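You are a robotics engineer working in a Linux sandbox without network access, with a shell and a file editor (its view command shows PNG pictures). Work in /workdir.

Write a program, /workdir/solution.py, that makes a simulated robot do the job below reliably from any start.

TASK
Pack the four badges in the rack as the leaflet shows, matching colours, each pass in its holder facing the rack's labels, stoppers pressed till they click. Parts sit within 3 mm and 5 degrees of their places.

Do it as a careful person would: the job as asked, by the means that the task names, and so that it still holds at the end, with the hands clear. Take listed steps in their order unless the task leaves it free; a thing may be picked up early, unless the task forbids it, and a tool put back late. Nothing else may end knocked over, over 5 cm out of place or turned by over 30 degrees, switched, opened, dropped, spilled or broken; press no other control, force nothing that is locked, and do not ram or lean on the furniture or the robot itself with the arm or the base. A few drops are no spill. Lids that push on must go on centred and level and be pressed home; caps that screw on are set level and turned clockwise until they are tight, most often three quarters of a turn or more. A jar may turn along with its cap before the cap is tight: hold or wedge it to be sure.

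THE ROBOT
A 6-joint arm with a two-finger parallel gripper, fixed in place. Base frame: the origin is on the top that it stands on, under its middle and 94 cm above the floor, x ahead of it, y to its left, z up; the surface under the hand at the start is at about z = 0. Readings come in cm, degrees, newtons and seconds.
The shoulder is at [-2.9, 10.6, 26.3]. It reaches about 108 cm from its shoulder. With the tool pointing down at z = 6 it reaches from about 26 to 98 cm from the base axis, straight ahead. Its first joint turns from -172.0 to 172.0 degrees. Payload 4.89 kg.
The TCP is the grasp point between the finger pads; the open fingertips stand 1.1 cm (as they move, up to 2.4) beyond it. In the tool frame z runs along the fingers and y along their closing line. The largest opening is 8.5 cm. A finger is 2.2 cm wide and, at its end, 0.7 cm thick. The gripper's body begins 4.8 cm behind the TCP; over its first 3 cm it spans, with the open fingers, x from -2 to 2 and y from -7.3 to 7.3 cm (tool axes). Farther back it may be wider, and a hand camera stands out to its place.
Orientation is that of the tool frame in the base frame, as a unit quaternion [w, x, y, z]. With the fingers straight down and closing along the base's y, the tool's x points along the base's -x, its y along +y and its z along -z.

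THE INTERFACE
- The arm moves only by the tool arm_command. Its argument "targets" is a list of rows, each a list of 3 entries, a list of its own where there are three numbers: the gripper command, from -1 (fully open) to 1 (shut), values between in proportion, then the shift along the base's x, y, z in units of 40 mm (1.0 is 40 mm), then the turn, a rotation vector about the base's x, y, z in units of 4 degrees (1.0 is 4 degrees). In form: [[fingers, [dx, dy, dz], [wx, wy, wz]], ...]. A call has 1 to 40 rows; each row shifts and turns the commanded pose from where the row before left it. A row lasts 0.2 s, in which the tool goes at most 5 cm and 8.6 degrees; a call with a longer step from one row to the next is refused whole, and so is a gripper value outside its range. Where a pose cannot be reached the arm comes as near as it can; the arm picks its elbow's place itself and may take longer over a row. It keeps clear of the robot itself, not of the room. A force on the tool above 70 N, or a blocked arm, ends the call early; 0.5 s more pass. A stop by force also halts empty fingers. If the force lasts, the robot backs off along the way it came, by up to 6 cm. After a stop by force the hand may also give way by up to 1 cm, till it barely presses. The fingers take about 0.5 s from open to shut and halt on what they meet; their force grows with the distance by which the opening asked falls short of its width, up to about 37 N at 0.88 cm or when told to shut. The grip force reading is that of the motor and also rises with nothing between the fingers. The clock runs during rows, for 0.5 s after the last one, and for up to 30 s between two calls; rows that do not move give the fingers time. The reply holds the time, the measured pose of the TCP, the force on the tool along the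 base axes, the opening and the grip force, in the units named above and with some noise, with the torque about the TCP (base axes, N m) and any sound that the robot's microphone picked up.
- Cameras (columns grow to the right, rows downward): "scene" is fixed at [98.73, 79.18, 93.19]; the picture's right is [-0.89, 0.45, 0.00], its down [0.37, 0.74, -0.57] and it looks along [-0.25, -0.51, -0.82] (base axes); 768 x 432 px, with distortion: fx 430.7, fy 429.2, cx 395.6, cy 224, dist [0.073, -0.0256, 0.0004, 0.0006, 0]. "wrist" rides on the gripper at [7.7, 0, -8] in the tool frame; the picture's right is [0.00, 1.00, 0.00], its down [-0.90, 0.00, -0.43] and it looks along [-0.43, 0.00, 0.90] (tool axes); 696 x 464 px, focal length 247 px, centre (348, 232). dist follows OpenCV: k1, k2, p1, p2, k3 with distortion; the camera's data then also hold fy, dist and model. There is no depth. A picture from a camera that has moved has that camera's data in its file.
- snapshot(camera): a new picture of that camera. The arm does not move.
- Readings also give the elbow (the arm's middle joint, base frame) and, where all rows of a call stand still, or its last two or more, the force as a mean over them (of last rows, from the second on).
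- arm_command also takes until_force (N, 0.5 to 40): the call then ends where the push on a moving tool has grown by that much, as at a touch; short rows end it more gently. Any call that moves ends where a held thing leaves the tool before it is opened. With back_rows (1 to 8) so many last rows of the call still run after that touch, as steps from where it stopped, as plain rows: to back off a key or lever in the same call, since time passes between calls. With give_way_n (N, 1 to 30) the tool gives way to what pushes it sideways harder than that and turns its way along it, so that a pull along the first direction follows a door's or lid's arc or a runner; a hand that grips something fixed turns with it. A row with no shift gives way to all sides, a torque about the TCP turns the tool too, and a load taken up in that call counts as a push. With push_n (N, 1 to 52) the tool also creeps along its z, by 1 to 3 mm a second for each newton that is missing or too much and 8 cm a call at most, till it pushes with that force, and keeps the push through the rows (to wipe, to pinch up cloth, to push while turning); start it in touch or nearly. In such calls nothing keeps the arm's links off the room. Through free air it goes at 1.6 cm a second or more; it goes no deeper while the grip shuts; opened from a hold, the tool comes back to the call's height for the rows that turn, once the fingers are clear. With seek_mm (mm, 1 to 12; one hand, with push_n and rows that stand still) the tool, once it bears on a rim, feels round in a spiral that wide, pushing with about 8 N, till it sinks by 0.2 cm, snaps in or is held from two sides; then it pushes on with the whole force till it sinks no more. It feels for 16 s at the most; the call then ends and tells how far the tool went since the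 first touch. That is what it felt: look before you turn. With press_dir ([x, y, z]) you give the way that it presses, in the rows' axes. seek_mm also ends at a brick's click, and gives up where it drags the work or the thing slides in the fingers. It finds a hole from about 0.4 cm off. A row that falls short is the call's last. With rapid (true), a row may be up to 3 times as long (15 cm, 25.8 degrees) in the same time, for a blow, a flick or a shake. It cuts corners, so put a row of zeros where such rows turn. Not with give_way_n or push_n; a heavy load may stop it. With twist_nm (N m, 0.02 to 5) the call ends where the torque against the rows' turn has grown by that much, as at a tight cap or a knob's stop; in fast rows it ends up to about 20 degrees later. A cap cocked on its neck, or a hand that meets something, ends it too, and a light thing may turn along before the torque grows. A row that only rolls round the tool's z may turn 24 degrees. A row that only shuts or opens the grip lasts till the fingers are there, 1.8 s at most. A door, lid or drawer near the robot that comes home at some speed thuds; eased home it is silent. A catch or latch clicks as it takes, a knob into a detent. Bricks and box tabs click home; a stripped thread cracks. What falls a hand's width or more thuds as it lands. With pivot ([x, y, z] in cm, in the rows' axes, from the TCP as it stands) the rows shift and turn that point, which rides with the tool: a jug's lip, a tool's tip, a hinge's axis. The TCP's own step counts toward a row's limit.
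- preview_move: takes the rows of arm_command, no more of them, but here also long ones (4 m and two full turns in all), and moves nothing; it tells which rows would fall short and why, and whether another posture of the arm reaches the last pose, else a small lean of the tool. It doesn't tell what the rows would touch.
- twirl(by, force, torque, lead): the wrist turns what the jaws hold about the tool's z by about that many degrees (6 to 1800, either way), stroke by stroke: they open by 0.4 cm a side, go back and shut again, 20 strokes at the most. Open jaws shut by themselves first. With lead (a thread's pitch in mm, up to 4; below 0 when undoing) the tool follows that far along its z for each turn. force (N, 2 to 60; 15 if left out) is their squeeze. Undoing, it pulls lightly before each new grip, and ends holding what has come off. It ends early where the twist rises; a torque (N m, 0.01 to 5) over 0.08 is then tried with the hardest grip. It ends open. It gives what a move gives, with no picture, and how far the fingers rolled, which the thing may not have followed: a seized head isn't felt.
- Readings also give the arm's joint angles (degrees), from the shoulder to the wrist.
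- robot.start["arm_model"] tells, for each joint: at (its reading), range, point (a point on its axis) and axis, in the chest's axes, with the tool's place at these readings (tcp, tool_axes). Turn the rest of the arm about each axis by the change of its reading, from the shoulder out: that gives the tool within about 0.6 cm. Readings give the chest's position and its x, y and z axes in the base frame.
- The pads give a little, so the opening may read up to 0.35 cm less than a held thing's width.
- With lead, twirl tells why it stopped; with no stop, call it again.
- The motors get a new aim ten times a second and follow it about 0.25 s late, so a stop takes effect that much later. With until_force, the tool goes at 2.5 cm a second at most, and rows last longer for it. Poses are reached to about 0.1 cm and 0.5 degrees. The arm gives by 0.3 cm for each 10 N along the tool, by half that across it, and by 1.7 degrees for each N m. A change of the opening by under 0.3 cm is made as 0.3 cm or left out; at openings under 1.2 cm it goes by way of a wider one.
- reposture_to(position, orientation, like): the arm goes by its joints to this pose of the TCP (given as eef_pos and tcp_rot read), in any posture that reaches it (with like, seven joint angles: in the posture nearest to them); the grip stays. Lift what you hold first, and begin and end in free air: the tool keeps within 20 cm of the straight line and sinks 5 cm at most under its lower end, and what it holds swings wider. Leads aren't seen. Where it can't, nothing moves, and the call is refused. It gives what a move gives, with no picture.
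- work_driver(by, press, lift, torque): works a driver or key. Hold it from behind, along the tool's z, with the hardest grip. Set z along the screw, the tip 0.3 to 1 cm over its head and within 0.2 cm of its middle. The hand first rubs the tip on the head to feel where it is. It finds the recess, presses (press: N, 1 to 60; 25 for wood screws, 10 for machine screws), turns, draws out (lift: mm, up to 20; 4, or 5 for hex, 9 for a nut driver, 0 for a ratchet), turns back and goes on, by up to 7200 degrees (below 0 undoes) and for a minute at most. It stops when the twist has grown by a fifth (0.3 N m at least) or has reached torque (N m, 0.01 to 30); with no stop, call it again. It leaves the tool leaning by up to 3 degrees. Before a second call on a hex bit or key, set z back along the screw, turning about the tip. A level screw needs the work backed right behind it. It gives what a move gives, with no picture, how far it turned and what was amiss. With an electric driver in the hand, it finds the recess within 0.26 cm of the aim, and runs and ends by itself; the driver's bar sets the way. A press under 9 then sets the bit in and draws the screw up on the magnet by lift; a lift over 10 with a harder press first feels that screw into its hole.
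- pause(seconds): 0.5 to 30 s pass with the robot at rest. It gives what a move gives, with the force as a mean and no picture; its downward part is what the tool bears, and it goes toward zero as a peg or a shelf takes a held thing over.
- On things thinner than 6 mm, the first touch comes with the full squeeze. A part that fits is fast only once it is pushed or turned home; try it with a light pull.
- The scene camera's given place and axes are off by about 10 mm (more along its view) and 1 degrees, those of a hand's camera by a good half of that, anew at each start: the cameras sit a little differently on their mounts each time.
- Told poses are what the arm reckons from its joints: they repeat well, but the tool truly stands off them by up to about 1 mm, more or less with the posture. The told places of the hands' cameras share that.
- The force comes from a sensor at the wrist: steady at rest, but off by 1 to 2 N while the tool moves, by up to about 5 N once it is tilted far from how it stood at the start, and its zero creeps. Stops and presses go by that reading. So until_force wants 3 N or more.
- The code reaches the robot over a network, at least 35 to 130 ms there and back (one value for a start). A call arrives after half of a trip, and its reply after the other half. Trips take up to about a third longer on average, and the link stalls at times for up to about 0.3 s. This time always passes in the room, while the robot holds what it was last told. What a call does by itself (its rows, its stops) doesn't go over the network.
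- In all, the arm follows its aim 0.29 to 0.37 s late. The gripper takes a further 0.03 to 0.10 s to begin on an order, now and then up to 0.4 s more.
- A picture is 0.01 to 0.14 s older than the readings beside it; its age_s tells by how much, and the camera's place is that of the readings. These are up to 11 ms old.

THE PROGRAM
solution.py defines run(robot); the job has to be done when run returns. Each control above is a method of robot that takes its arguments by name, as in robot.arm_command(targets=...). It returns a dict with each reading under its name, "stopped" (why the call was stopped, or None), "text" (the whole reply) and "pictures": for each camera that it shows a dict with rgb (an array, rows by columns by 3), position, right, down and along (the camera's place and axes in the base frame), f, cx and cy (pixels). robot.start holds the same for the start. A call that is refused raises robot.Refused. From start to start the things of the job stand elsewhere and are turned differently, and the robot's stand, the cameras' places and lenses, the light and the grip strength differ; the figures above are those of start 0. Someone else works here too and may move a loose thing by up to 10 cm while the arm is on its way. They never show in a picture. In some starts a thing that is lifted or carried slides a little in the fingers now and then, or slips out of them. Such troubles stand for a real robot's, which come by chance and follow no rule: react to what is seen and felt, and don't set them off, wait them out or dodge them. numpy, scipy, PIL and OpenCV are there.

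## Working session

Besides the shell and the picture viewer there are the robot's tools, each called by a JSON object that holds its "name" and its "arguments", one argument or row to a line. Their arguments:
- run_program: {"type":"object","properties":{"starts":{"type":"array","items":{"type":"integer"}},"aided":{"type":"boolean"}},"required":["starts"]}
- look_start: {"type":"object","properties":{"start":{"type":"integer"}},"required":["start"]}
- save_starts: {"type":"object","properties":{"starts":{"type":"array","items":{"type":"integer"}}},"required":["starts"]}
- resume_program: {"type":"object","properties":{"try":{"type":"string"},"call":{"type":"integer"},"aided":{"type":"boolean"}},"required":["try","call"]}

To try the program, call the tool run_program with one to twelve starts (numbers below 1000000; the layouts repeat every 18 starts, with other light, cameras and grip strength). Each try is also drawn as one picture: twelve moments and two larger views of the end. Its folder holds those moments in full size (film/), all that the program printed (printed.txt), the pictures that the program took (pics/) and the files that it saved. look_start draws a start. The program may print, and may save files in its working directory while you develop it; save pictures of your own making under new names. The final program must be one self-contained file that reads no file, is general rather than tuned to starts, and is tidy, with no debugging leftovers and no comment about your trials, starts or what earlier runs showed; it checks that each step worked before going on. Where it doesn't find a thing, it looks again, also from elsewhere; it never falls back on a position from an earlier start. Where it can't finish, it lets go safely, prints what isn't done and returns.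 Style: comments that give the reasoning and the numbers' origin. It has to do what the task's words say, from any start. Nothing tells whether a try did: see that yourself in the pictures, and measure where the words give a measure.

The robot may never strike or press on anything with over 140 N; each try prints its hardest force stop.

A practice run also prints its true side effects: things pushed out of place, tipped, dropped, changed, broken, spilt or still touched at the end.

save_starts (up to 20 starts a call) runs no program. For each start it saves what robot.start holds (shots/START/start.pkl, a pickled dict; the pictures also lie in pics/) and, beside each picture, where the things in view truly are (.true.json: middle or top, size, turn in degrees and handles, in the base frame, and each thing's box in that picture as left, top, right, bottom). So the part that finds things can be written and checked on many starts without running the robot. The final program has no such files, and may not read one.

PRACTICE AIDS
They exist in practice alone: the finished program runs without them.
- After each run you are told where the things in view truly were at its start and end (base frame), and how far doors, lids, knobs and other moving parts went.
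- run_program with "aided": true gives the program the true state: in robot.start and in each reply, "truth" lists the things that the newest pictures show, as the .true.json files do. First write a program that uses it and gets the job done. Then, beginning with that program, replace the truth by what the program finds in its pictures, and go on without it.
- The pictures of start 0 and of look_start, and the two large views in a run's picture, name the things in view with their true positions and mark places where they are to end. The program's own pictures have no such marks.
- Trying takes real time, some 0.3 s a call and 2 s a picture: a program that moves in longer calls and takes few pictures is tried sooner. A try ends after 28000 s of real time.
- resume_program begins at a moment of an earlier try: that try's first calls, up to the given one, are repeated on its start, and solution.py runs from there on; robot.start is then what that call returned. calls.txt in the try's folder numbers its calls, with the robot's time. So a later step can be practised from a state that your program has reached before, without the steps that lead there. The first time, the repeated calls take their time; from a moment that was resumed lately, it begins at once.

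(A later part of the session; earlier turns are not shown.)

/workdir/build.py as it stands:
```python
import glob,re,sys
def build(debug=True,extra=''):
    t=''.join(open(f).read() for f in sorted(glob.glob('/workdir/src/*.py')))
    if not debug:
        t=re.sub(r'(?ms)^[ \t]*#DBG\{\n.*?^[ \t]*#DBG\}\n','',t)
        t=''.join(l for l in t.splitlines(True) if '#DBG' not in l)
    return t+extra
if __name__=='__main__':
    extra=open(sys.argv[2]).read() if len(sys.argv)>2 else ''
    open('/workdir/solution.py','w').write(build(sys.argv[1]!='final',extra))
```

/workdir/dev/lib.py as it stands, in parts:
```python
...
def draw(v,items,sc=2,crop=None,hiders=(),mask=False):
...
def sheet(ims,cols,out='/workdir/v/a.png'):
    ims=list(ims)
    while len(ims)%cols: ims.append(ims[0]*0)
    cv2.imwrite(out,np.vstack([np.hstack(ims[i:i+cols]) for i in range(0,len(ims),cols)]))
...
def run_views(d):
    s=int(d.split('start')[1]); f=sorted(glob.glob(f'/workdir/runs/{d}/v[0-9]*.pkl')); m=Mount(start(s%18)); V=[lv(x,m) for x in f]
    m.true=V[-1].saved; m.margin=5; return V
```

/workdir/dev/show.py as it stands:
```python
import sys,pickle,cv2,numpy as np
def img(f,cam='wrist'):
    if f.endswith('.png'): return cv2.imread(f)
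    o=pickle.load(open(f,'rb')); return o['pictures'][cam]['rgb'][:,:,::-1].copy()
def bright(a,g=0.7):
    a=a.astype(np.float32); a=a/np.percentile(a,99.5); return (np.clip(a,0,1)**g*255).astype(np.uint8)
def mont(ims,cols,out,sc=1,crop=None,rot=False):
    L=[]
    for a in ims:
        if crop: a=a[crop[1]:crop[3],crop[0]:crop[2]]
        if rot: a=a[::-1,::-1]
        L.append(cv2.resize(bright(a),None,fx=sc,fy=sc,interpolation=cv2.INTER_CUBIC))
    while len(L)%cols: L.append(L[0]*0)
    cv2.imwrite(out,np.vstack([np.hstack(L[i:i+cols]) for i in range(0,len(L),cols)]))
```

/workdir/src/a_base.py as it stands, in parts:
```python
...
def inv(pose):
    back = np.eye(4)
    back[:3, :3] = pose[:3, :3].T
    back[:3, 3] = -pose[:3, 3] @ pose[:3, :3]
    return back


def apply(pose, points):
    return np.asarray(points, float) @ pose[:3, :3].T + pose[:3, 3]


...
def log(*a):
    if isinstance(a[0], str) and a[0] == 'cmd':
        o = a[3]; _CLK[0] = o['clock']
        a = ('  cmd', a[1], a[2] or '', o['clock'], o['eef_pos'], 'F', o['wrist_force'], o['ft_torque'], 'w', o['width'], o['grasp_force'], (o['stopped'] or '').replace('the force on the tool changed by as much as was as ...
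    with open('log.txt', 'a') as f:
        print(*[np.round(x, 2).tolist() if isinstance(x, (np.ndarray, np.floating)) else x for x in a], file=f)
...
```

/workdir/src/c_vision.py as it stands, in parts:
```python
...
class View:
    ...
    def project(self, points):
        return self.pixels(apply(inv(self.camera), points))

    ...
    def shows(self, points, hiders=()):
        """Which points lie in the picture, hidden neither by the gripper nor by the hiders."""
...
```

```bash
cd /workdir; cat src/g_pack.py
```

```text
# -------------------------------------------------------------------------------- packing

CARRY = 26.5                            # a part's top over its pocket: the tallest clears the sleeves, the camera sees the rack
# Where to try, in cm along and across the pocket, as long as a part lands on a rim.
FEEL = [(0, 0), (0, 0), (0.3, 0), (-0.3, 0), (0, 0.2), (0, -0.2), (0.6, 0), (-0.6, 0), (1.0, 0), (-1.0, 0)]


class Packer:
    def __init__(self, robot):
        self.arm = Arm(robot)
        self.kit = Kit(self.arm)
        self.grasp = None               # the tool's pose in the frame of the thing that it holds
        self.origin = None              # where that thing was taken from

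    def pocket(self, k, turned):
        return self.kit.rack @ shift(POCKET_X[k]) @ turn(z=turned)

    def plan(self, kind, pose, name, pockets, most):
        """(grasp, pocket, turn) with the least lean that serves both to take a part and to put it in."""
        room, hold = self.kit.room(name), kind.hold
        heights = (1.2 if kind is SLEEVE else RIM + hold.depth - hold.top, CARRY - hold.top)
        for pair in itertools.batched(grasps(hold, most), 2):
            options = []
            for grasp in pair:
                if room.admits([raised(pose @ grasp, z) for z in (0, 2, 4, max(hold.top + 2, 6))], hold.opening):
                    roll = inverse(pose @ grasp)[5]
                    for k, turned in itertools.product(pockets, (0,) if kind in MARKS else (0, 180)):
                        tools = [self.pocket(k, turned) @ shift(z=z) @ grasp for z in heights]
                        if self.kit.room(name, k).admits(tools, hold.opening):
                            # The far pockets come first, since the arm would have to lean over the near ones.
                            way = abs(self.arm.joints[5] - roll) + abs(roll - inverse(tools[0])[5])
                            options.append((-reach_of(tools[0]) // 3, way, (grasp, k, turned)))
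            if options:
                return min(options, key=lambda option: option[:2])[2]
        return None

    def hover(self, pose, grasp, hold):
        """Brings the open hand just over a grasp and takes a picture there."""
        _TAG[0] = 'hover'  #DBG
        self.arm.grip(hold.opening)
        self.arm.travel(raised(pose @ grasp, hold.depth + 3), self.kit.room())
        return self.arm.look()

    def take(self, pose, grasp, hold, slack):
        """Goes down on a thing and grips it; gives it up again if the width isn't right."""
        arm, tool = self.arm, pose @ grasp
        arm.straight(raised(tool, hold.depth + 2.5))
        arrived = arm.straight(tool, step=0.3, until_force=5)
        if arrived:
            arm.grip(0)
        if not arrived or abs(arm.opening - hold.width) > min(slack, hold.width * 0.6):
            felt = f"the grip read {arm.opening} cm" if arrived else "the fingers landed on something"
            self.let_go(hold)
            raise Trouble(felt)
        # The pads line the thing up between them; in their plane it stays as it stood.
        move, spin = step_between(np.eye(4), inv(tool) @ arm.pose)
        self.grasp, arm.held = grasp @ shift(move[0], 0, move[2]) @ turn(y=spin[1]), arm.opening
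        self.origin = pose

    def lift(self, kind):
        arm = self.arm
        _TAG[0] = 'gripped ' + kind.name; self.arm.look(); _HELD[:] = kind.name, self.grasp, kind.size[2]; tcheck('gripped', kind.name, self.arm.pose @ inv(self.grasp), kind.size[2])  #DBG
        arm.load = apply(inv(self.grasp), filled([kind.body], 2.5))
        if not arm.rise(max(kind.size[2] + 2, 6), step=1.5):
            raise Trouble(f"stopped while lifting: {arm.reply['stopped']}")

    def let_go(self, hold):
        _HELD[:] = []  #DBG
        self.arm.grip(hold.opening if hold.width > 1 else 1.6)
        self.arm.rise(hold.depth + 3)

    def bring(self, kind, k, turned):
        """Carries the held part over its pocket, and sees that the rack is still there."""
        arm, kit = self.arm, self.kit
        half_x, half_y, height = kind.size
        moved = np.inf
        for _ in range(4):
            arm.travel(self.pocket(k, turned) @ shift(z=CARRY - height) @ self.grasp, kit.room())
            if moved < 1:
                return self.pocket(k, turned)
            held = [(arm.pose @ inv(self.grasp), [block(0, 0, half_x, half_y + 0.2, -0.5, height)])]
            _TAG[0] = 'over pocket'  #DBG
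            seen = confirm(arm.look(), RACK, kit.rack, kit.rack_hiders(held))
            tcheck('carried', kind.name, arm.pose @ inv(self.grasp), height)  #DBG
            if seen is not None:
                kit.rack = seen
                return self.pocket(k, turned)
            moved = kit.study_rack()
        raise Trouble("the rack does not stay in its place")

    def put(self, place, x, y, z, step=0.5, force=6):
        """Moves the held part's foot to a spot in the place's frame, or to a touch; returns the height it got to."""
        self.arm.straight(place @ shift(x, y, z) @ self.grasp, step, until_force=force)
        log('   foot', (x, y, z), apply(inv(place) @ self.arm.pose @ inv(self.grasp), (0, 0, 0)))  #DBG
        return self.foot()

    def enter(self, place, y, rim, depth, firm=4):
        """Lowers the held part past a rim, feeling round if it lands on it; returns the x that worked."""
        for attempt, (dx, dy) in enumerate(FEEL):
            if self.put(place, dx, y + dy, rim + 2.0) > rim + 2.5:
                raise Trouble("something is in the way over the pocket")
            foot = self.put(place, dx, y + dy, rim - depth, 0.15, force=4)
            if rim - depth + 0.15 <= foot < rim - 0.15:     # in the rim's chamfer, which will centre it
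                foot = self.put(place, dx, y + dy, rim - depth - 0.3, 0.15, force=firm)
            if foot < rim - depth + 0.15:
                return dx
            self.arm.rise(1.2)
            if attempt == 0:
                self.gauge(place, rim)
        raise Trouble("the part would not go in")

    def gauge(self, place, rim):
        """Sets the held part down on the rim's front wall, to feel how far it has slid in the fingers."""
        self.put(place, 0, 0.9, rim + 2.0)
        foot = self.put(place, 0, 0.9, rim - 0.4, 0.15, force=4)
        log('! gauge', foot - rim)  #DBG
        if foot > rim + 0.1:
            self.grasp = raised(self.grasp, foot - rim)
        self.arm.rise(1.0)

    def insert_sleeve(self, place):
        x = self.enter(place, 0, 4.0, 1.0, firm=15)
        if not 0.9 < self.put(place, x / 2, 0, 0.4, 0.2, force=12) < 3.0:
            raise Trouble("the sleeve did not come down on its pocket's floor")

    def insert_bundle(self, place):
        # The gripped plate lies 0.1 behind the bundle's middle.
        x = self.enter(place, -0.1, RIM, 1.0)
        foot = RIM + 0.25 + BUNDLE.hold.depth - BUNDLE.hold.top
        if self.put(place, x, -0.1, foot, 0.4, force=5) > foot + 0.3:
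            raise Trouble("the bundle stuck in its sleeve")

    def insert_pass(self, place):
        """The holder's slot is 0.18 wide and the holder has 0.25 of play, so the slot can't be aimed
        at.  The pass goes down in front of the holder's plate, backs up to it and follows it in."""
        self.enter(place, 0.45, RIM, 2.0)
        for x in (0, 0.25, -0.25, 0.5, -0.5, 0.8, -0.8):
            self.put(place, x, 0.3, 10.6)
            self.put(place, x, -0.18, 10.6, 0.2)
            if self.put(place, x, -0.18, 8.6, 0.12, force=3.5) < 8.8:
                break
            self.put(place, x, -0.18, 10.6)
        else:
            raise Trouble("the pass did not find its holder's slot")
        foot = RIM + 0.25 + PASS.hold.depth - PASS.hold.top
        self.put(place, x, 0.05, 8.3, 0.2, force=3.5)
        if self.put(place, x, 0.05, foot, 0.25, force=3.5) > foot + 0.3:
            raise Trouble("the pass stuck in its holder")
        # The holder may have landed 0.35 off the middle.  The pass, with 0.14 of play in it, shoves it back.
        for x in (0.12, -0.12, 0):
            self.put(place, x, 0.05, foot, 0.1, force=3.5)

    def insert_stopper(self, place):
        """Returns whether it clicked; that takes about 20 N."""
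        self.enter(place, 0, RIM, 0.35, firm=10)
        self.arm.rise(-2.0, 0.12, until_force=28)
        return bool(self.arm.reply.get("heard"))

    def press(self, opening, height, force):
        """Lowers the empty fingertips to a height, or until they press with a force; returns how low they got."""
        def tips():
            return apply(arm.pose, [(x, 0, finger_tip(opening)) for x in (-1.1, 1.1)])[:, 2].min()

        arm = self.arm
        arm.grip(opening)
        start = arm.aim
        arm.rise(height - tips(), 0.25, until_force=force)
        reached = tips()
        log('   pressed', reached, arm.reply.get('heard'))  #DBG
        arm.straight(start)
        return reached

    def foot(self):
        """The height of the held part's foot, or of where it would be."""
        return (self.arm.pose @ inv(self.grasp))[2, 3]

    def insert(self, kind, k, turned):
        """Gets the held part into its place at pocket k; returns whether something clicked."""
        method = (self.insert_sleeve, self.insert_bundle, self.insert_pass, self.insert_stopper)[STEPS.index(kind)]
        for tries_left in (2, 1, 0):
            place = self.bring(kind, k, turned)
            try:
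                return method(place)
            except Dropped:
                # From so low a part can only have fallen into its place.
                if self.foot() > {SLEEVE: 3.5, PASS: 9.0}.get(kind, RIM - 0.2):
                    raise
                return False
            except Trouble as trouble:
                log('! insert', trouble)  #DBG
                self.arm.rise(CARRY - kind.size[2] - self.foot(), step=1)
                if not tries_left:
                    raise
                self.kit.study_rack()

    def install(self, kind, k, turned):
        """Puts the held part in at pocket k, lets go of it, and feels that it has gone all the way down."""
        clicked = self.insert(kind, k, turned)
        self.let_go(kind.hold)
        # Half open, the fingertips bear on a sleeve's walls; shut, they fit between them.
        opening, top, force = {SLEEVE: (1.2, RIM, 12), STOPPER: (0, RIM + 1.1, 30)}.get(kind, (0, RIM, 6))
        if not (clicked or any(self.press(opening, top - 0.3 - force / 30, force) < top + 0.3 for _ in range(2))):
            raise Stuck(f"a {kind.name} stands too high in its place")
        self.kit.packed[k] += 1
        _TAG[0] = 'placed ' + kind.name; self.arm.look(); tcheck(f'placed {bool(clicked)}', kind.name, self.pocket(k, turned) @ shift(z={SLEEVE: 1.2, BUNDLE: 1.5, PASS: 1.9, STOPPER: 12.2}[kind]), kind.size[2])  #DBG

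    def pack_from(self, kind):
        """Takes one more part from its stand to the rack."""
        kit, stand = self.kit, self.kit.stands[kind]
        if not stand.studied:
            kit.study(kind)
        open_pockets = [k for k in range(4) if kit.packed[k] == STEPS.index(kind)]

        def plan(slot, most):
            pockets = [k for k in open_pockets if stand.parts[slot][0] in (None, kit.labels[k])]
            return self.plan(kind, stand.part(slot), (kind, slot), pockets, most)

        slots = sorted(stand.parts, key=lambda slot: reach_of(stand.part(slot)))
        slot, chosen = next(((slot, found) for slot in slots if (found := plan(slot, 30))), (None, None))
        if not chosen:
            if len(slots) < 4 and any(self.pull_nearer(stand, lambda: all(plan(slot, most) for slot in slots[::-1]))
                                      for most in (20, 30)):
                return
            slot, chosen = next(((slot, found) for slot in slots if (found := plan(slot, 55))), (None, None))
        if not chosen:
            raise Trouble(f"no {kind.name} is within reach")
        grasp, k, turned = chosen
        log('== take', kind.name, slot, stand.parts[slot], 'pocket', k, 'lean', np.degrees(np.arccos(-grasp[2, 2])))  #DBG
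        self.take_at(stand, inv(stand.pose) @ stand.part(slot), grasp, kind.hold, 0.12)
        self.lift(kind)                 # a part that slips out here falls back into its slot
        del stand.parts[slot]
        try:
            self.install(kind, k, turned)
        except Dropped as drop:
            raise Stuck(f"a {kind.name} slipped out of the fingers and has fallen over") from drop

    def take_at(self, stand, where, grasp, hold, slack):
        """Takes a part of a stand, at a pose in the stand's frame, having seen that the stand is still there."""
        view = self.hover(stand.pose @ where, grasp, hold)
        seen = confirm(view, stand.kind.stand, stand.pose, self.kit.stand_hiders(stand))
        if seen is not None:
            stand.pose = seen
        elif self.kit.study(stand.kind) > 1:
            raise Trouble(f"the stand of the {stand.kind.name}s has been moved")
        else:
            self.hover(stand.pose @ where, grasp, hold)
        if hold is stand.kind.hold: tcheck('to take', stand.kind.name, stand.pose @ where, stand.kind.size[2])  #DBG
        self.take(stand.pose @ where, grasp, hold, slack)

    def pull_nearer(self, stand, good):
        """Slides a stand the shortest free way to where good() holds.  Returns whether it did."""
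        start = stand.pose
        inward = np.degrees(np.arctan2(*(SHOULDER - start[:3, 3])[1::-1]))
        moves = itertools.product(range(2, 19, 2), range(-60, 61, 20), range(-75, 76, 15))
        for length, bearing, spin in sorted(moves, key=lambda m: m[0] + abs(m[1]) / 60 + abs(m[2]) / 8):
            goal = shift(*apply(turn(z=inward + bearing), (length, 0, 0))) @ start @ turn(z=spin)
            if self.slides_freely(stand, goal):
                stand.pose = goal
                fine = good()
                stand.pose = start
                if fine and self.slide(stand, goal):
                    stand.home = start if stand.home is None else stand.home
                    return True
        return False

    def slides_freely(self, stand, goal):
        kind = stand.kind
        room = self.kit.room(kind, *((kind, slot) for slot in stand.parts))
        rim = filled([block(0, 0, *kind.base, 1.5, 1.5)], 1.5)
        gaps = [room.distance(apply(between(stand.pose, goal, t), rim)).min() for t in np.linspace(0, 1, 9)]
        return min(gaps) > min(1.0, gaps[0] - 0.1) and self.kit.on_table(apply(goal, corners_of(*block(0, 0, 3, 3, 0, 0))))

    def slide(self, stand, goal):
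        """Slides a stand by an empty slot's wall.  Returns False if there is no such grip."""
        kind, start = stand.kind, stand.pose
        rooms = []
        for stand.pose in (goal, between(start, goal, 0.5), start):
            rooms.append((stand.pose, self.kit.room(kind)))
        for grasp, (x, y) in itertools.product(grasps(kind.handle, 50), set(kind.slots) - set(stand.parts)):
            grasp = shift(x, y + np.sign(y) * kind.handle_offset) @ grasp
            if (all(room.admits([pose @ grasp, raised(pose @ grasp, 4.5)], kind.handle.opening) for pose, room in rooms)
                    and abs(inverse(start @ grasp)[5] - inverse(goal @ grasp)[5]) < 120):
                break
        else:
            return False
        log('== slide', kind.name, xyy(inv(start) @ goal), (x, y), 'lean', np.degrees(np.arccos(-grasp[2, 2])))  #DBG
        self.take_at(stand, np.eye(4), grasp, kind.handle, 0.3)
        rows = 1 + int(max(np.divide(gap(stand.pose, goal), (0.5, 2))))
        self.arm.follow([between(stand.pose, goal, (k + 1) / rows) @ self.grasp for k in range(rows)], until_force=12)
        reached = self.arm.pose @ inv(self.grasp)
        stand.pose = flat(*reached[:2, 3], yaw_of(reached))
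        log('! slid', xyy(inv(goal) @ reached), self.arm.reply['stopped'] and 'stopped')  #DBG
        self.arm.grip(kind.handle.opening)
        self.let_go(kind.handle)
        return True

    def pack_stopper(self):
        """Takes one more stopper to the rack; the farthest pocket, which is the hardest to serve, has first pick."""
        kit = self.kit
        if not kit.stoppers:
            kit.seek_stoppers()
        pockets = sorted((k for k in range(4) if kit.packed[k] == 3), key=lambda k: -reach_of(self.pocket(k, 0)))
        plans = ((n, self.plan(STOPPER, pose, (STOPPER, n), [k], most))
                 for k in pockets for most in (0, 10, 20, 35) for n, pose in enumerate(kit.stoppers))
        n, chosen = next((plan for plan in plans if plan[1]), (0, None))
        if not chosen:
            return self.fetch_stopper(n, pockets[0])
        grasp, k, turned = chosen
        log('== take stopper', xyy(kit.stoppers[n]), 'pocket', k, 'lean', np.degrees(np.arccos(-grasp[2, 2])))  #DBG
        self.take_stopper(n, grasp, STOPPER.hold, 0.12)
        try:
            self.install(STOPPER, k, turned)
        except Dropped:
            below = flat(*self.arm.pose[:2, 3], 0)
            kit.spot_stoppers(kit.look_over(below), below, 22)
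            raise

    @contextlib.contextmanager
    def at_stopper(self, n, grasp, hold):
        """Hovers over a stopper and gives its exact pose; if the work on it fails, looks where it went."""
        kit = self.kit
        view = self.hover(kit.stoppers[n], grasp, hold)
        pose = kit.stoppers.pop(n)
        fit = locate([view], STOPPER_HEAD, pose, 1.5, 10, lambda _: kit.hiders(), wooden=False)
        log('stopper check', xyy(inv(pose) @ fit.pose), fit.support)  #DBG
        try:
            if fit.support < FOUND:
                raise Trouble("a stopper is not where it was")
            tcheck('to take', 'stopper', fit.pose, 1.7)  #DBG
            yield fit.pose
        except Trouble:
            if not self.arm.held:
                kit.spot_stoppers(kit.look_over(pose), pose, 14)
            raise

    def take_stopper(self, n, grasp, hold, slack):
        with self.at_stopper(n, grasp, hold) as pose:
            self.take(pose, grasp, hold, slack)
            self.lift(STOPPER)

    def roomiest(self, n, options, spare):
        """Of (cost, grasp, hold) for a stopper, the (grasp, hold) that best keeps the arm clear; or None."""
        pose, room, merits = self.kit.stoppers[n], self.kit.room((STOPPER, n)), []
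        for cost, grasp, hold in options:
            if room.admits([pose @ grasp, raised(pose @ grasp, 6)], hold.opening, spare):
                merits.append((min(room.clearance(inverse(pose @ grasp), hold.opening), 0.75) - cost, (grasp, hold)))
        log('roomiest', len(merits), max([m[0] for m in merits], default=0))  #DBG
        return max(merits, key=lambda merit: merit[0], default=(0, None))[1]

    def drag_stopper(self, n):
        """Draws a stopper that no grip reaches nearer, with the shut fingertips pressing on its near end."""
        arm, kit, pose = self.arm, self.kit, self.kit.stoppers[n]
        end = min((shift(x, 0, STOPPER.hold.top) for x in (-3.9, 3.9)), key=lambda end: reach_of(pose @ end))
        inward = (SHOULDER - apply(pose @ end, (0, 0, 0))) * (1, 1, 0)
        outward = np.degrees(np.arctan2(-inward[1], -inward[0])) - yaw_of(pose)
        hold = Hold(STOPPER.hold.top, 0, 0, 0)
        # The hand leans away from the robot, so the lower finger's outer edge is what touches.
        touches = [(abs(skew) / 400, end @ turn(z=outward + skew) @ turn(y=-lean) @ turn(z=90 * side) @ DOWN
                    @ shift(0, -0.7 * side, -finger_tip(0)), hold)
                   for skew in range(-30, 31, 10) for lean in range(20, 56, 5) for side in (-1, 1)]
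        spare = -0.25                   # as a last resort, it uses up what the arm's model has in hand
        grasp, _ = self.roomiest(n, touches, spare) or (None, None)
        stroke = shift(*inward * 2 / np.linalg.norm(inward))    # the fingertips slide too: it follows by 0.4 cm
        if grasp is None or not kit.room((STOPPER, n)).admits([stroke @ pose @ grasp], 0, spare):
            raise Trouble("a stopper lies out of reach")
        log('== drag stopper', xyy(pose), 'lean', np.degrees(np.arccos(-grasp[2, 2])))  #DBG
        with self.at_stopper(n, grasp, hold) as pose:
            arm.straight(raised(pose @ grasp, 1))
            if not arm.straight(raised(pose @ grasp, -0.5), step=0.1, until_force=4):
                arm.straight(stroke @ arm.aim, step=0.3, until_force=15)
            arm.rise(4)
        kit.spot_stoppers(kit.look_over(pose), pose, 10)

    def fetch_stopper(self, n, k):
        """Takes a stopper that lies far off or hemmed in by any grip, and lays it where pocket k can be served."""
        kit, pose, room = self.kit, self.kit.stoppers[n], self.kit.room((STOPPER, n))
        # Farther off its middle than 2 cm, a skew grip would squeeze it out of the fingers.
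        chosen = self.roomiest(n, (
            (abs(skew) / 400 + abs(x) / 40 + (1 + grasp[2, 2]) / 3, shift(x) @ turn(z=skew) @ grasp,
             STOPPER.hold._replace(opening=4.0 + abs(skew) / 13))
            for x in (0, -2, 2) for skew in range(-30, 31, 15) for grasp in grasps(STOPPER.hold, 55)), 0.05)
        if not chosen:
            return self.drag_stopper(n)
        grasp, hold = chosen
        spots = [apply(kit.rack, (x, y, 0)) for x in range(-40, 41, 4) for y in range(-40, 21, 4)]
        for spot, yaw in itertools.product(sorted(spots, key=lambda s: np.linalg.norm(s - pose[:3, 3])), range(0, 360, 45)):
            goal = flat(*spot[:2], yaw_of(pose) + yaw)
            around = apply(goal, filled([block(0, 0, 6, 4, 3, 3)], 2))
            if (room.distance(around).min() > 2.9 and kit.on_table(around)
                    and room.admits([goal @ grasp, raised(goal @ grasp, 6)], hold.opening, 0.5)
                    and room.admits([raised(goal, z) @ next(grasps(STOPPER.hold, 0)) for z in (1.5, 12)], 8.5, 1.5)
                    and self.plan(STOPPER, goal, (STOPPER, n), [k], 35)):
                break
        else:
            raise Trouble("there is no free place to lay a stopper")
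        log('== fetch stopper', xyy(pose), 'to', xyy(goal), xyy(grasp), 'lean', np.degrees(np.arccos(-grasp[2, 2])))  #DBG
        self.take_stopper(n, grasp, hold, 1.2)
        self.arm.travel(raised(goal @ self.grasp, 5), kit.room())
        self.put(goal, 0, 0, -0.2, 0.3, force=4)
        self.let_go(hold)
        kit.spot_stoppers(kit.look_over(goal), goal, 8)

    def restore(self, stand):
        """Slides an emptied stand back to where it was pulled from."""
        if not self.slide(stand, stand.home):
            print(f"Not done: the stand of the {stand.kind.name}s could not be put back.")
        elif gap(stand.pose, stand.home)[0] > 2:
            raise Trouble("a stand stopped short of its place")
        stand.home = None

    def advance(self):
        kind = STEPS[min(self.kit.packed)]
        away = [s for s in self.kit.stands.values() if s.home is not None and not s.parts]
        if away:
            self.restore(away[0])
        elif kind is STOPPER:
            self.pack_stopper()
        else:
            self.pack_from(kind)

    def pack(self):
        self.kit.explore()
        effort = collections.Counter()  # spent on each part: a setback counts three times as much as a step
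        while min(self.kit.packed) < 4:
            effort[sum(self.kit.packed)] += 1
            try:
                self.advance()
            except Trouble as trouble:
                _HELD[:] = []; log('! setback', trouble); _TAG[0] = 'setback'; self.arm.look(); log('! truth', [(t['name'][:12], t['centre'], t['tilt']) for t in _TRUTH[0] or [] if t['tilt'] > 4])  #DBG
                if self.arm.held:
                    raise
                effort[sum(self.kit.packed)] += 2
                print("Setback:", trouble)
            if max(effort.values()) > 18:
                raise Stuck("too many tries at one part")

    def withdraw(self):
        """Sets down what the hand still holds where it came from, and takes the hand clear."""
        arm = self.arm
        with contextlib.suppress(Trouble):
            if arm.held:
                arm.travel(raised(self.origin @ self.grasp, 14), self.kit.room())
                self.put(self.origin, 0, 0, 0, 0.3, force=4)
                self.let_go(SLEEVE.hold)
        with contextlib.suppress(Trouble):
            high = perch(arm.pose, 30)
            if high is not None:
                arm.travel(forward(high)[0], self.kit.room())

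    def report(self):
        for k, done in enumerate(self.kit.packed):
            if done < 4:
                print(f"Not done: badge {k + 1} of 4 lacks its", ", ".join(kind.name for kind in STEPS[done:]))
        if min(self.kit.packed) == 4:
            print("All four badges are packed.")


def run(robot):
    packer = Packer(robot)
    _P[0] = packer  #DBG
    try:
        packer.pack()
    except (Trouble, Stuck) as trouble:
        log('TROUBLE', trouble)  #DBG
        _TAG[0] = 'trouble'; packer.arm.look(); log('! truth', [(t['name'][:12], t['centre'], t['tilt']) for t in _TRUTH[0] or [] if t['tilt'] > 4])  #DBG
        print("Stopped:", trouble)
    packer.withdraw()
    packer.report()
    _TAG[0] = 'end'; packer.kit.rack is None or packer.kit.look_at(packer.kit.rack[:3, 3], yaw_of(packer.kit.rack) - 90, 12, 42, span=32 * packer.kit.rack[:3, 0]); log('cpu', time.process_time())  #DBG
```

```bash
cd /workdir; python build.py dbg; for d in runs/0{1,2,3}*; do if [ -f $d/log.txt ]; then n=$(grep -c 'left the tool\|thud' $d/log.txt); t=$(grep -c '^== take' $d/log.txt); echo -n "$(basename $d):$n/$t "; fi; done; echo; grep -h 'left the tool\|thud' runs/0{1,2}*/log.txt runs/03[012]*/log.txt | cut -c1-200 | head -40; cat dev/lib.py; cat dev/drop.py; cat dev/x4.py
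```

```text
014_start0:0/0 014_start1:0/0 014_start2:0/0 014_start3:0/0 014_start4:0/0 014_start5:0/0 014_start6:0/0 014_start7:0/0 014_start8:0/0 015_start10:0/0 015_start11:0/0 015_start12:0/0 015_start13:0/0 015_start14:0/0 015_start15:0/0 015_start16:0/0 015_start17:0/0 015_start9:0/0 016_start4:0/1 017_start4:0/4 019_start4:0/14 020_start0:0/4 020_start1:0/17 020_start12:0/1 020_start6:0/10 021_start0:2/7 022_start0:1/16 023_start7:0/8 026_start7:0/4 027_start7:0/16 028_start14:2/4 028_start3:0/15 028_start5:0/17 028_start9:0/4 029_start3:0/0 030_start3:0/1 031_start20:0/16 031_start23:0/16 031_start26:0/17 031_start27:3/18 031_start29:0/16 031_start31:0/16 032_start18:0/16 032_start19:0/17 032_start22:0/17 032_start24:1/17 032_start28:1/17 032_start30:0/16 032_start32:0/19 032_start33:1/17 032_start34:2/7 032_start35:0/16 033_start36:0/7 033_start37:0/5 033_start39:0/6 033_start40:0/5 033_start42:0/6 033_start47:0/6 033_start48:0/6 033_start50:0/6 
  cmd 10  268.8 [61.36, 68.74, 18.76] F [0.0, 0.5, 0.0] [-0.07, 0.0, -0.02] w 0.0 30.5 stopped in row 5: the held thing left the tool; the commanded pose is now the measured one 
TROUBLE stopped while lifting: stopped in row 5: the held thing left the tool; the commanded pose is now the measured one
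  cmd 10  257.7 [61.32, 69.08, 18.61] F [0.1, 0.5, 0.1] [-0.07, 0.03, -0.01] w 0.0 30.1 stopped in row 5: the held thing left the tool; the commanded pose is now the measured one 
  cmd 15  179.2 [76.42, 28.59, 26.41] F [0.0, -0.1, 0.5] [0.02, -0.01, 0.04] w 0.0 22.4 stopped in row 8: the held thing left the tool; the commanded pose is now the measured one 
! hand 179.2 26.0 [-1.64, -0.9, -13.75] tilt 0 [1.2, 12.8] w 0.0 stopped in row 8: the held thing left the tool; the commanded pose is now the measured one 
  cmd 9  644.4 [83.56, 0.16, 16.58] F [0.8, -0.4, -0.2] [0.06, 0.12, 0.02] w 0.0 31.2 stopped in row 5: the held thing left the tool; the commanded pose is now the measured one 
  cmd 11  838.2 [68.81, -27.59, 17.69] F [0.5, -0.1, -0.9] [-0.01, 0.1, 0.01] w 0.0 31.3 stopped in row 5: the held thing left the tool; the commanded pose is now the measured one thud
! hand 838.2 18.0 [-0.31, 5.71, -14.52] tilt 0 [0.0, 1.7] w 0.0 stopped in row 5: the held thing left the tool; the commanded pose is now the measured one thud
  cmd 10  367.9 [74.63, 56.2, 18.36] F [-0.9, 0.0, -1.1] [0.01, -0.12, -0.04] w 0.0 23.1 stopped in row 5: the held thing left the tool; the commanded pose is now the measured one 
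  cmd 9  562.2 [58.96, 37.75, 20.71] F [-0.4, 0.2, -0.2] [-0.02, -0.04, -0.01] w 0.0 29.5 stopped in row 9: the held thing left the tool; the commanded pose is now the measured one 
  cmd 9  574.6 [53.27, 40.11, 15.76] F [-0.8, -0.9, 0.4] [0.14, -0.11, 0.0] w 0.0 26.2 stopped in row 5: the held thing left the tool; the commanded pose is now the measured one 
  cmd 15  403.8 [85.2, 14.09, 30.03] F [0.8, 0.2, 0.9] [-0.04, 0.08, 0.02] w 0.0 34.0 stopped in row 12: the held thing left the tool; the commanded pose is now the measured one thud
! hand 403.8 30.0 [-9.92, -0.1, -17.35] tilt 0 [1.5, 11.9] w 0.0 stopped in row 12: the held thing left the tool; the commanded pose is now the measured one thud
import sys,pickle,json,glob,time
sys.path.insert(0,'/workdir'); sys.path.insert(0,'/workdir/dev')
import build
exec(compile(build.build(),'sol','exec'))
from show import bright,mont,img
np.set_printoptions(precision=2,suppress=True,linewidth=200)
def start(s): return pickle.load(open(f'/workdir/shots/{s}/start.pkl','rb'))
def truth(s): return json.load(open(f'/workdir/shots/{s}/pics/000_scene.true.json'))['things']
def ldv(f,m,w=None):
    o=pickle.load(open(f,'rb')); return View(o['pictures']['wrist'],o.get('width',8.5) if w is None else w,m)
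def draw(v,items,sc=2,crop=None,hiders=(),mask=False):
    im=cv2.resize(bright(v.rgb[:,:,::-1]),None,fx=sc,fy=sc,interpolation=cv2.INTER_CUBIC)
    for shape,pose in items:
        P=apply(pose,shape.points); P=P[v.shows(P,[(pose,shape.blocks),*hiders])]
        for q in (v.project(P)+0.5)*sc-0.5: cv2.circle(im,(int(round(q[0]*16)),int(round(q[1]*16))),14,(255,0,255),-1,cv2.LINE_AA,4)
    if mask:
        c,_=cv2.findContours(cv2.resize(v.free,None,fx=sc,fy=sc,interpolation=0),cv2.RETR_LIST,cv2.CHAIN_APPROX_SIMPLE); cv2.drawContours(im,c,-1,(0,255,0),1)
    if crop: im=im[int(crop[1]*sc):int(crop[3]*sc),int(crop[0]*sc):int(crop[2]*sc)]
    return im
def sheet(ims,cols,out='/workdir/v/a.png'):
    ims=list(ims)
    while len(ims)%cols: ims.append(ims[0]*0)
    cv2.imwrite(out,np.vstack([np.hstack(ims[i:i+cols]) for i in range(0,len(ims),cols)]))
def xyy(T): return np.array([T[0,3],T[1,3],yaw_of(T)])
def mount4():
    m=Mount(start(4)); _a=np.radians(25.45)
    m.true=m.told@turn(-0.259,0.655,0.139); m.true[:3,3]+=[-0.517,-0.179,-0.78]; m.margin=4; return m
def lv(f,m):
    o=pickle.load(open(f,'rb')); p=dict(o['picture']); p['rgb']=cv2.imdecode(p['rgb'],1)
    v=View(p,o['width'],m); v.truth=o['truth']; v.tag=o['tag']; v.saved=o['mount']; v.state=o.get('state'); return v
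def views(d,m): return [lv(f,m) for f in sorted(glob.glob(f'/workdir/{d}/v[0-9]*.pkl'))]
def dm(m): 
    e=inv(m.told)@m.true; return np.r_[e[:3,3],Rotation.from_matrix(e[:3,:3]).as_rotvec(degrees=True)]
def tparts(T,kind):
    out=[]
    for t in T:
        k=[k for k in ('stopper','sleeve','bundle','pass') if k in t['name']][0]
        if k==kind: out.append(shift(t['centre'][0],t['centre'][1],t['foot_top_z'][0])@turn(z=t['yaw']+180))
    return out
def tstand(s,kind):
    T=tparts(truth(s),kind); c=T[0].copy(); c[:3,3]=np.mean([t[:3,3] for t in T],0); c[2,3]=0; return c
def err(a,b):
    e=xyy(inv(b)@a); e[2]=(e[2]+90)%180-90; return e

class NoArm: pass
def kit_of(v):
    s=v.state; k=Kit(NoArm()); k.arm.mount=v.mount; k.rack,k.leaflet,k.stoppers,k.packed,k.labels=s['rack'],s['leaflet'],s['stoppers'],s['packed'],s['labels']
    for K in STEPS[:3]:
        if K.name in s['stands']: k.stands[K]=Stand(K,s['stands'][K.name][0]); k.stands[K].parts=s['stands'][K.name][1]
    return k
def run_views(d):
    s=int(d.split('start')[1]); f=sorted(glob.glob(f'/workdir/runs/{d}/v[0-9]*.pkl')); m=Mount(start(s%18)); V=[lv(x,m) for x in f]
    m.true=V[-1].saved; m.margin=5; return V
_rng=np.random.default_rng(int(time.time()))
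def let_fall(arm,poses):
    """test only: opens the fingers part way along these poses"""
    j=int(_rng.integers(1,len(poses)+1)); rows=[]
    for i,pose in enumerate(poses[:j+1]):
        move,spin=(p.round(2) for p in step_between(arm.aim,pose)); arm.aim=shift(*arm.aim[:3,3]+move)@turn(*spin)@shift(*-arm.aim[:3,3])@arm.aim
        rows.append([1.0 if i<j-1 else 0.2,(move/4).tolist(),(spin/4).tolist()])
    arm.fingers=0.2; arm.reply=arm.robot.arm_command(targets=rows+[[0.2,[0,0,0],[0,0,0]]]*3); arm.held,arm.load=0.0,(); _HELD[:]=[]
    log('! let fall at',j,len(poses),arm.pose[:3,3]); raise Dropped('a part slipped out of the fingers')
def arm_drop(P):
    def travel(target,room):
        if not P.arm.held: return Arm.travel(P.arm,target,room)
        del P.arm.travel; let_fall(P.arm,[forward(q)[0] for q in P.arm.route(target,room)])
    P.arm.travel=travel
_rng=np.random.default_rng(int(time.time()))
def let_fall(arm,poses):
    """test only: opens the fingers part way along these poses"""
    j=int(_rng.integers(1,len(poses)+1)); rows=[]
    for i,pose in enumerate(poses[:j+1]):
        move,spin=(p.round(2) for p in step_between(arm.aim,pose)); arm.aim=shift(*arm.aim[:3,3]+move)@turn(*spin)@shift(*-arm.aim[:3,3])@arm.aim
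        rows.append([1.0 if i<j-1 else 0.2,(move/4).tolist(),(spin/4).tolist()])
    arm.fingers=0.2; arm.reply=arm.robot.arm_command(targets=rows+[[0.2,[0,0,0],[0,0,0]]]*3); arm.held,arm.load=0.0,(); _HELD[:]=[]
    log('! let fall at',j,len(poses),arm.pose[:3,3]); raise Dropped('a part slipped out of the fingers')
def arm_drop(P):
    def travel(target,room):
        if not P.arm.held: return Arm.travel(P.arm,target,room)
        del P.arm.travel; let_fall(P.arm,[forward(q)[0] for q in P.arm.route(target,room)])
    P.arm.travel=travel
def run(robot):
    P=Packer(robot); _P[0]=P; kit=P.kit; kit.explore()
    def install(kind,k,turned):
        try: Packer.install(P,kind,k,turned)
        except Dropped:
            c=P.arm.pose@inv(P.grasp); below=np.r_[c[:2,3],2]; _TAG[0]='far '+kind.name; out=np.degrees(np.arctan2(c[1,3],c[0,3]))
            for az in (180,60,-60): kit.look_at(below,out+az,18,38,span=(0,0,0))
            T=[t for t,_ in tparts(kind.name) if t['tilt']>8 or kind is STOPPER]
            if T:
                t=min(T,key=lambda t:np.linalg.norm(t['centre']-below)); log('! fell',t['name'],t['centre'],t['yaw'],t['tilt'],t['foot_top_z'],'from',below); _TAG[0]='near '+kind.name
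                for az in (135,-135,45,-45): kit.look_at(np.array(t['centre']),out+az,22,24)
            else: log('! fell unseen',kind.name)
            kit.packed[k]+=1
    P.install=install
    for kind,n in ((SLEEVE,int(_rng.integers(1,4))),(BUNDLE,0),(PASS,0),(STOPPER,0)):
        kit.packed=[STEPS.index(kind)]*4
        try:
            for _ in range(n): P.pack_from(kind)
            arm_drop(P)
            for _ in range(3):
                if 'travel' in vars(P.arm): P.pack_stopper() if kind is STOPPER else P.pack_from(kind)
        except (Trouble,Stuck) as e: log('TROUBLE',e)
```

```bash
cd /workdir/dev; cat > f1.py <<'E'
from lib import *
for s in (36,37,39,40,42,47,48,50):
    V=run_views(f'033_start{s}')
    print(s,[(i,v.tag) for i,v in enumerate(V) if v.tag.startswith(('far','near'))][::1].__repr__().replace("'",'').replace('(','').replace(')','')[:600])
V=run_views('033_start36')
sel=[v for v in V if v.tag in('far sleeve','near sleeve')]
sheet([draw(v,[],1) for v in sel[:6]],3)
E
python f1.py
```

```text
36 [31, far sleeve, 32, far sleeve, 33, far sleeve, 34, near sleeve, 35, near sleeve, 36, near sleeve, 37, near sleeve, 42, far bundle, 43, far bundle, 44, far bundle, 45, near bundle, 46, near bundle, 47, near bundle, 48, near bundle, 53, far pass, 54, far pass, 55, far pass, 56, near pass, 57, near pass, 58, near pass, 59, near pass, 62, far stopper, 63, far stopper, 64, far stopper, 65, near stopper, 66, near stopper, 67, near stopper, 68, near stopper]
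37 [23, far sleeve, 24, far sleeve, 25, far sleeve, 26, near sleeve, 27, near sleeve, 28, near sleeve, 29, near sleeve, 35, far bundle, 36, far bundle, 37, far bundle, 38, near bundle, 39, near bundle, 40, near bundle, 41, near bundle, 46, far pass, 47, far pass, 48, far pass, 51, far stopper, 52, far stopper, 53, far stopper, 54, near stopper, 55, near stopper, 56, near stopper, 57, near stopper]
39 [27, far sleeve, 28, far sleeve, 29, far sleeve, 30, near sleeve, 31, near sleeve, 32, near sleeve, 33, near sleeve, 38, far bundle, 39, far bundle, 40, far bundle, 41, near bundle, 42, near bundle, 43, near bundle, 44, near bundle, 51, far pass, 52, far pass, 53, far pass, 54, near pass, 55, near pass, 56, near pass, 57, near pass]
40 [23, far sleeve, 24, far sleeve, 25, far sleeve, 26, near sleeve, 27, near sleeve, 28, near sleeve, 29, near sleeve, 34, far bundle, 35, far bundle, 36, far bundle, 44, far pass, 45, far pass, 46, far pass, 49, far stopper, 50, far stopper, 51, far stopper, 52, near stopper, 53, near stopper, 54, near stopper, 55, near stopper]
42 [27, far sleeve, 28, far sleeve, 29, far sleeve, 34, far bundle, 35, far bundle, 36, far bundle, 37, near bundle, 38, near bundle, 39, near bundle, 40, near bundle, 45, far pass, 46, far pass, 47, far pass, 48, near pass, 49, near pass, 50, near pass, 51, near pass, 54, far stopper, 55, far stopper, 56, far stopper, 57, near stopper, 58, near stopper, 59, near stopper, 60, near stopper]
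47 [27, far sleeve, 28, far sleeve, 29, far sleeve, 34, far bundle, 35, far bundle, 36, far bundle, 37, near bundle, 38, near bundle, 39, near bundle, 40, near bundle, 45, far pass, 46, far pass, 47, far pass, 48, near pass, 49, near pass, 50, near pass, 51, near pass, 54, far stopper, 55, far stopper, 56, far stopper, 57, near stopper, 58, near stopper, 59, near stopper, 60, near stopper]
48 [27, far sleeve, 28, far sleeve, 29, far sleeve, 34, far bundle, 35, far bundle, 36, far bundle, 37, near bundle, 38, near bundle, 39, near bundle, 40, near bundle, 45, far pass, 46, far pass, 47, far pass, 50, far stopper, 51, far stopper, 52, far stopper, 53, near stopper, 54, near stopper, 55, near stopper, 56, near stopper]
50 [27, far sleeve, 28, far sleeve, 29, far sleeve, 34, far bundle, 35, far bundle, 36, far bundle, 37, near bundle, 38, near bundle, 39, near bundle, 40, near bundle, 45, far pass, 46, far pass, 47, far pass, 48, near pass, 49, near pass, 50, near pass, 51, near pass, 54, far stopper, 55, far stopper, 56, far stopper, 57, near stopper, 58, near stopper, 59, near stopper, 60, near stopper]
```

View /workdir/v/a.png

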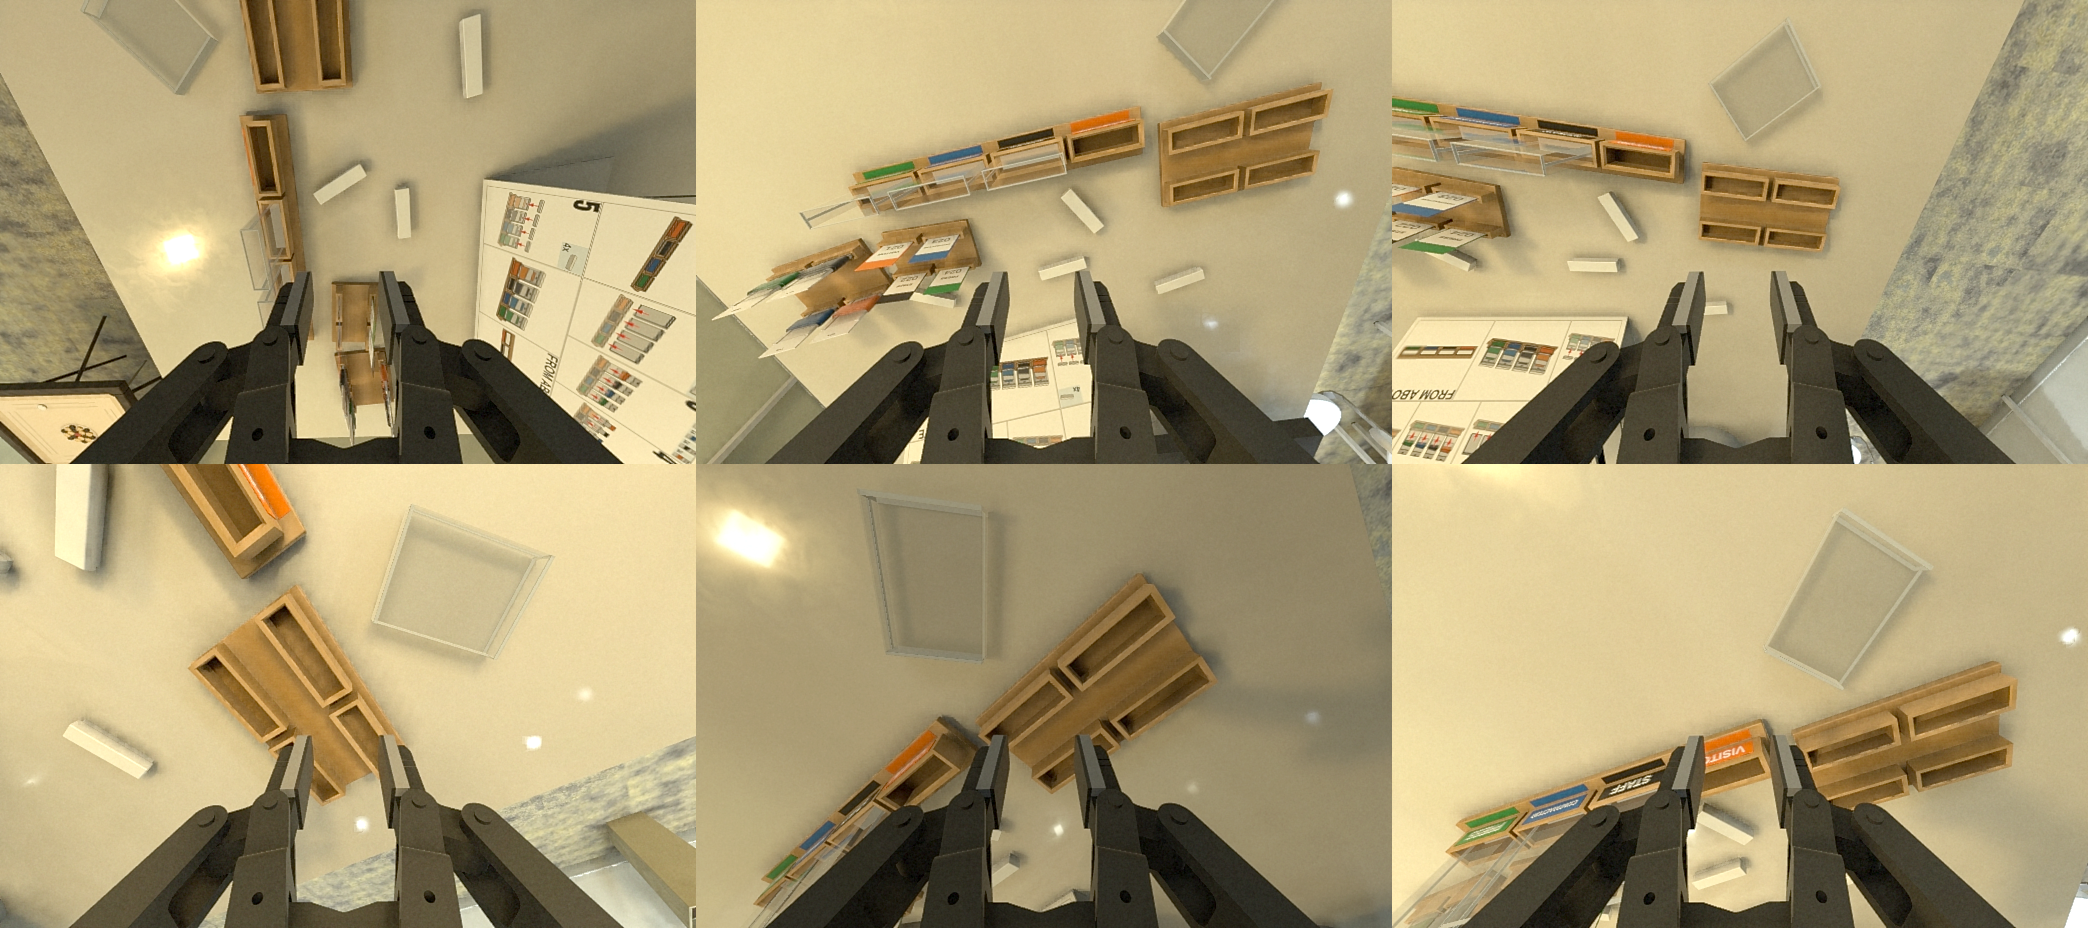

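```bash
cd /workdir/dev; cat > fl.py <<'E'
from lib import *
import re,ast
def cases():
    out=[]
    for d in sorted(glob.glob('/workdir/runs/033*')):
        d=d.split('/')[-1]; V=run_views(d)
        for l in open(f'/workdir/runs/{d}/log.txt'):
            m=re.match(r'! fell (.*?) (\[.*?\]) (\S+) (\S+) (\[.*?\]) from (\[.*?\])',l)
            if m:
                name=m[1]; kind=[k for k in ('stopper','sleeve','bundle','pass') if k in name][0]
                out.append(dict(d=d,name=name,kind=kind,c=np.array(ast.literal_eval(m[2])),yaw=float(m[3]),tilt=float(m[4]),z=ast.literal_eval(m[5]),frm=np.array(ast.literal_eval(m[6])),
                    far=[v for v in V if v.tag=='far '+kind],near=[v for v in V if v.tag=='near '+kind],all=V))
    return out
def crop(v,c,r=9,px=260,items=()):
    uv=v.project(np.array([c],float))[0]; R=r*v.f/apply(inv(v.camera),c)[2]; s=px/(2*R)
    M=np.array([[s,0,px/2-uv[0]*s],[0,s,px/2-uv[1]*s]]); im=cv2.warpAffine(np.ascontiguousarray(bright(v.rgb[:,:,::-1])),M,(px,px),flags=cv2.INTER_CUBIC)
    for k,(shape,pose) in enumerate(items):
        P=apply(pose,shape.points); P=P[v.shows(P,[(pose,shape.blocks)])]
        for q in v.project(P)@M[:,:2].T+M[:,2]: cv2.circle(im,(int(round(q[0]*16)),int(round(q[1]*16))),14,[(255,0,255),(0,255,0),(255,0,0)][k%3],-1,cv2.LINE_AA,4)
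    return im
E
cat > f2.py <<'E'
from fl import *
C=cases(); ims=[]
for c in C:
    if c['kind']==sys.argv[1]:
        print(c['d'],c['name'],c['c'],c['yaw'],c['tilt'],c['z'])
        row=[crop(v,c['c'],px=250) for v in c['near']]
        ims+=row+[row[0]*0]*(4-len(row))
sheet(ims,8)
E
python f2.py bundle
```

```text
033_start36 orange lanyard bundle [99.1 25.   0.6] 113.0 90.0 [0.0, 1.3]
033_start37 orange lanyard bundle [72.4 49.6  0.6] 30.0 90.0 [0.0, 1.3]
033_start39 orange lanyard bundle [68.5 -3.9  4.4] 87.0 35.0 [-0.2, 9.0]
033_start42 orange lanyard bundle [64.5 45.9  0.6] 55.0 90.0 [0.0, 1.3]
033_start47 orange lanyard bundle [ 70.3 -39.1   3.7] 126.0 90.0 [0.0, 7.4]
033_start48 orange lanyard bundle [41.  73.2  7. ] 119.0 19.0 [0.9, 13.2]
033_start50 orange lanyard bundle [52.1 46.1  2.3] 135.0 67.0 [-0.4, 4.9]
```

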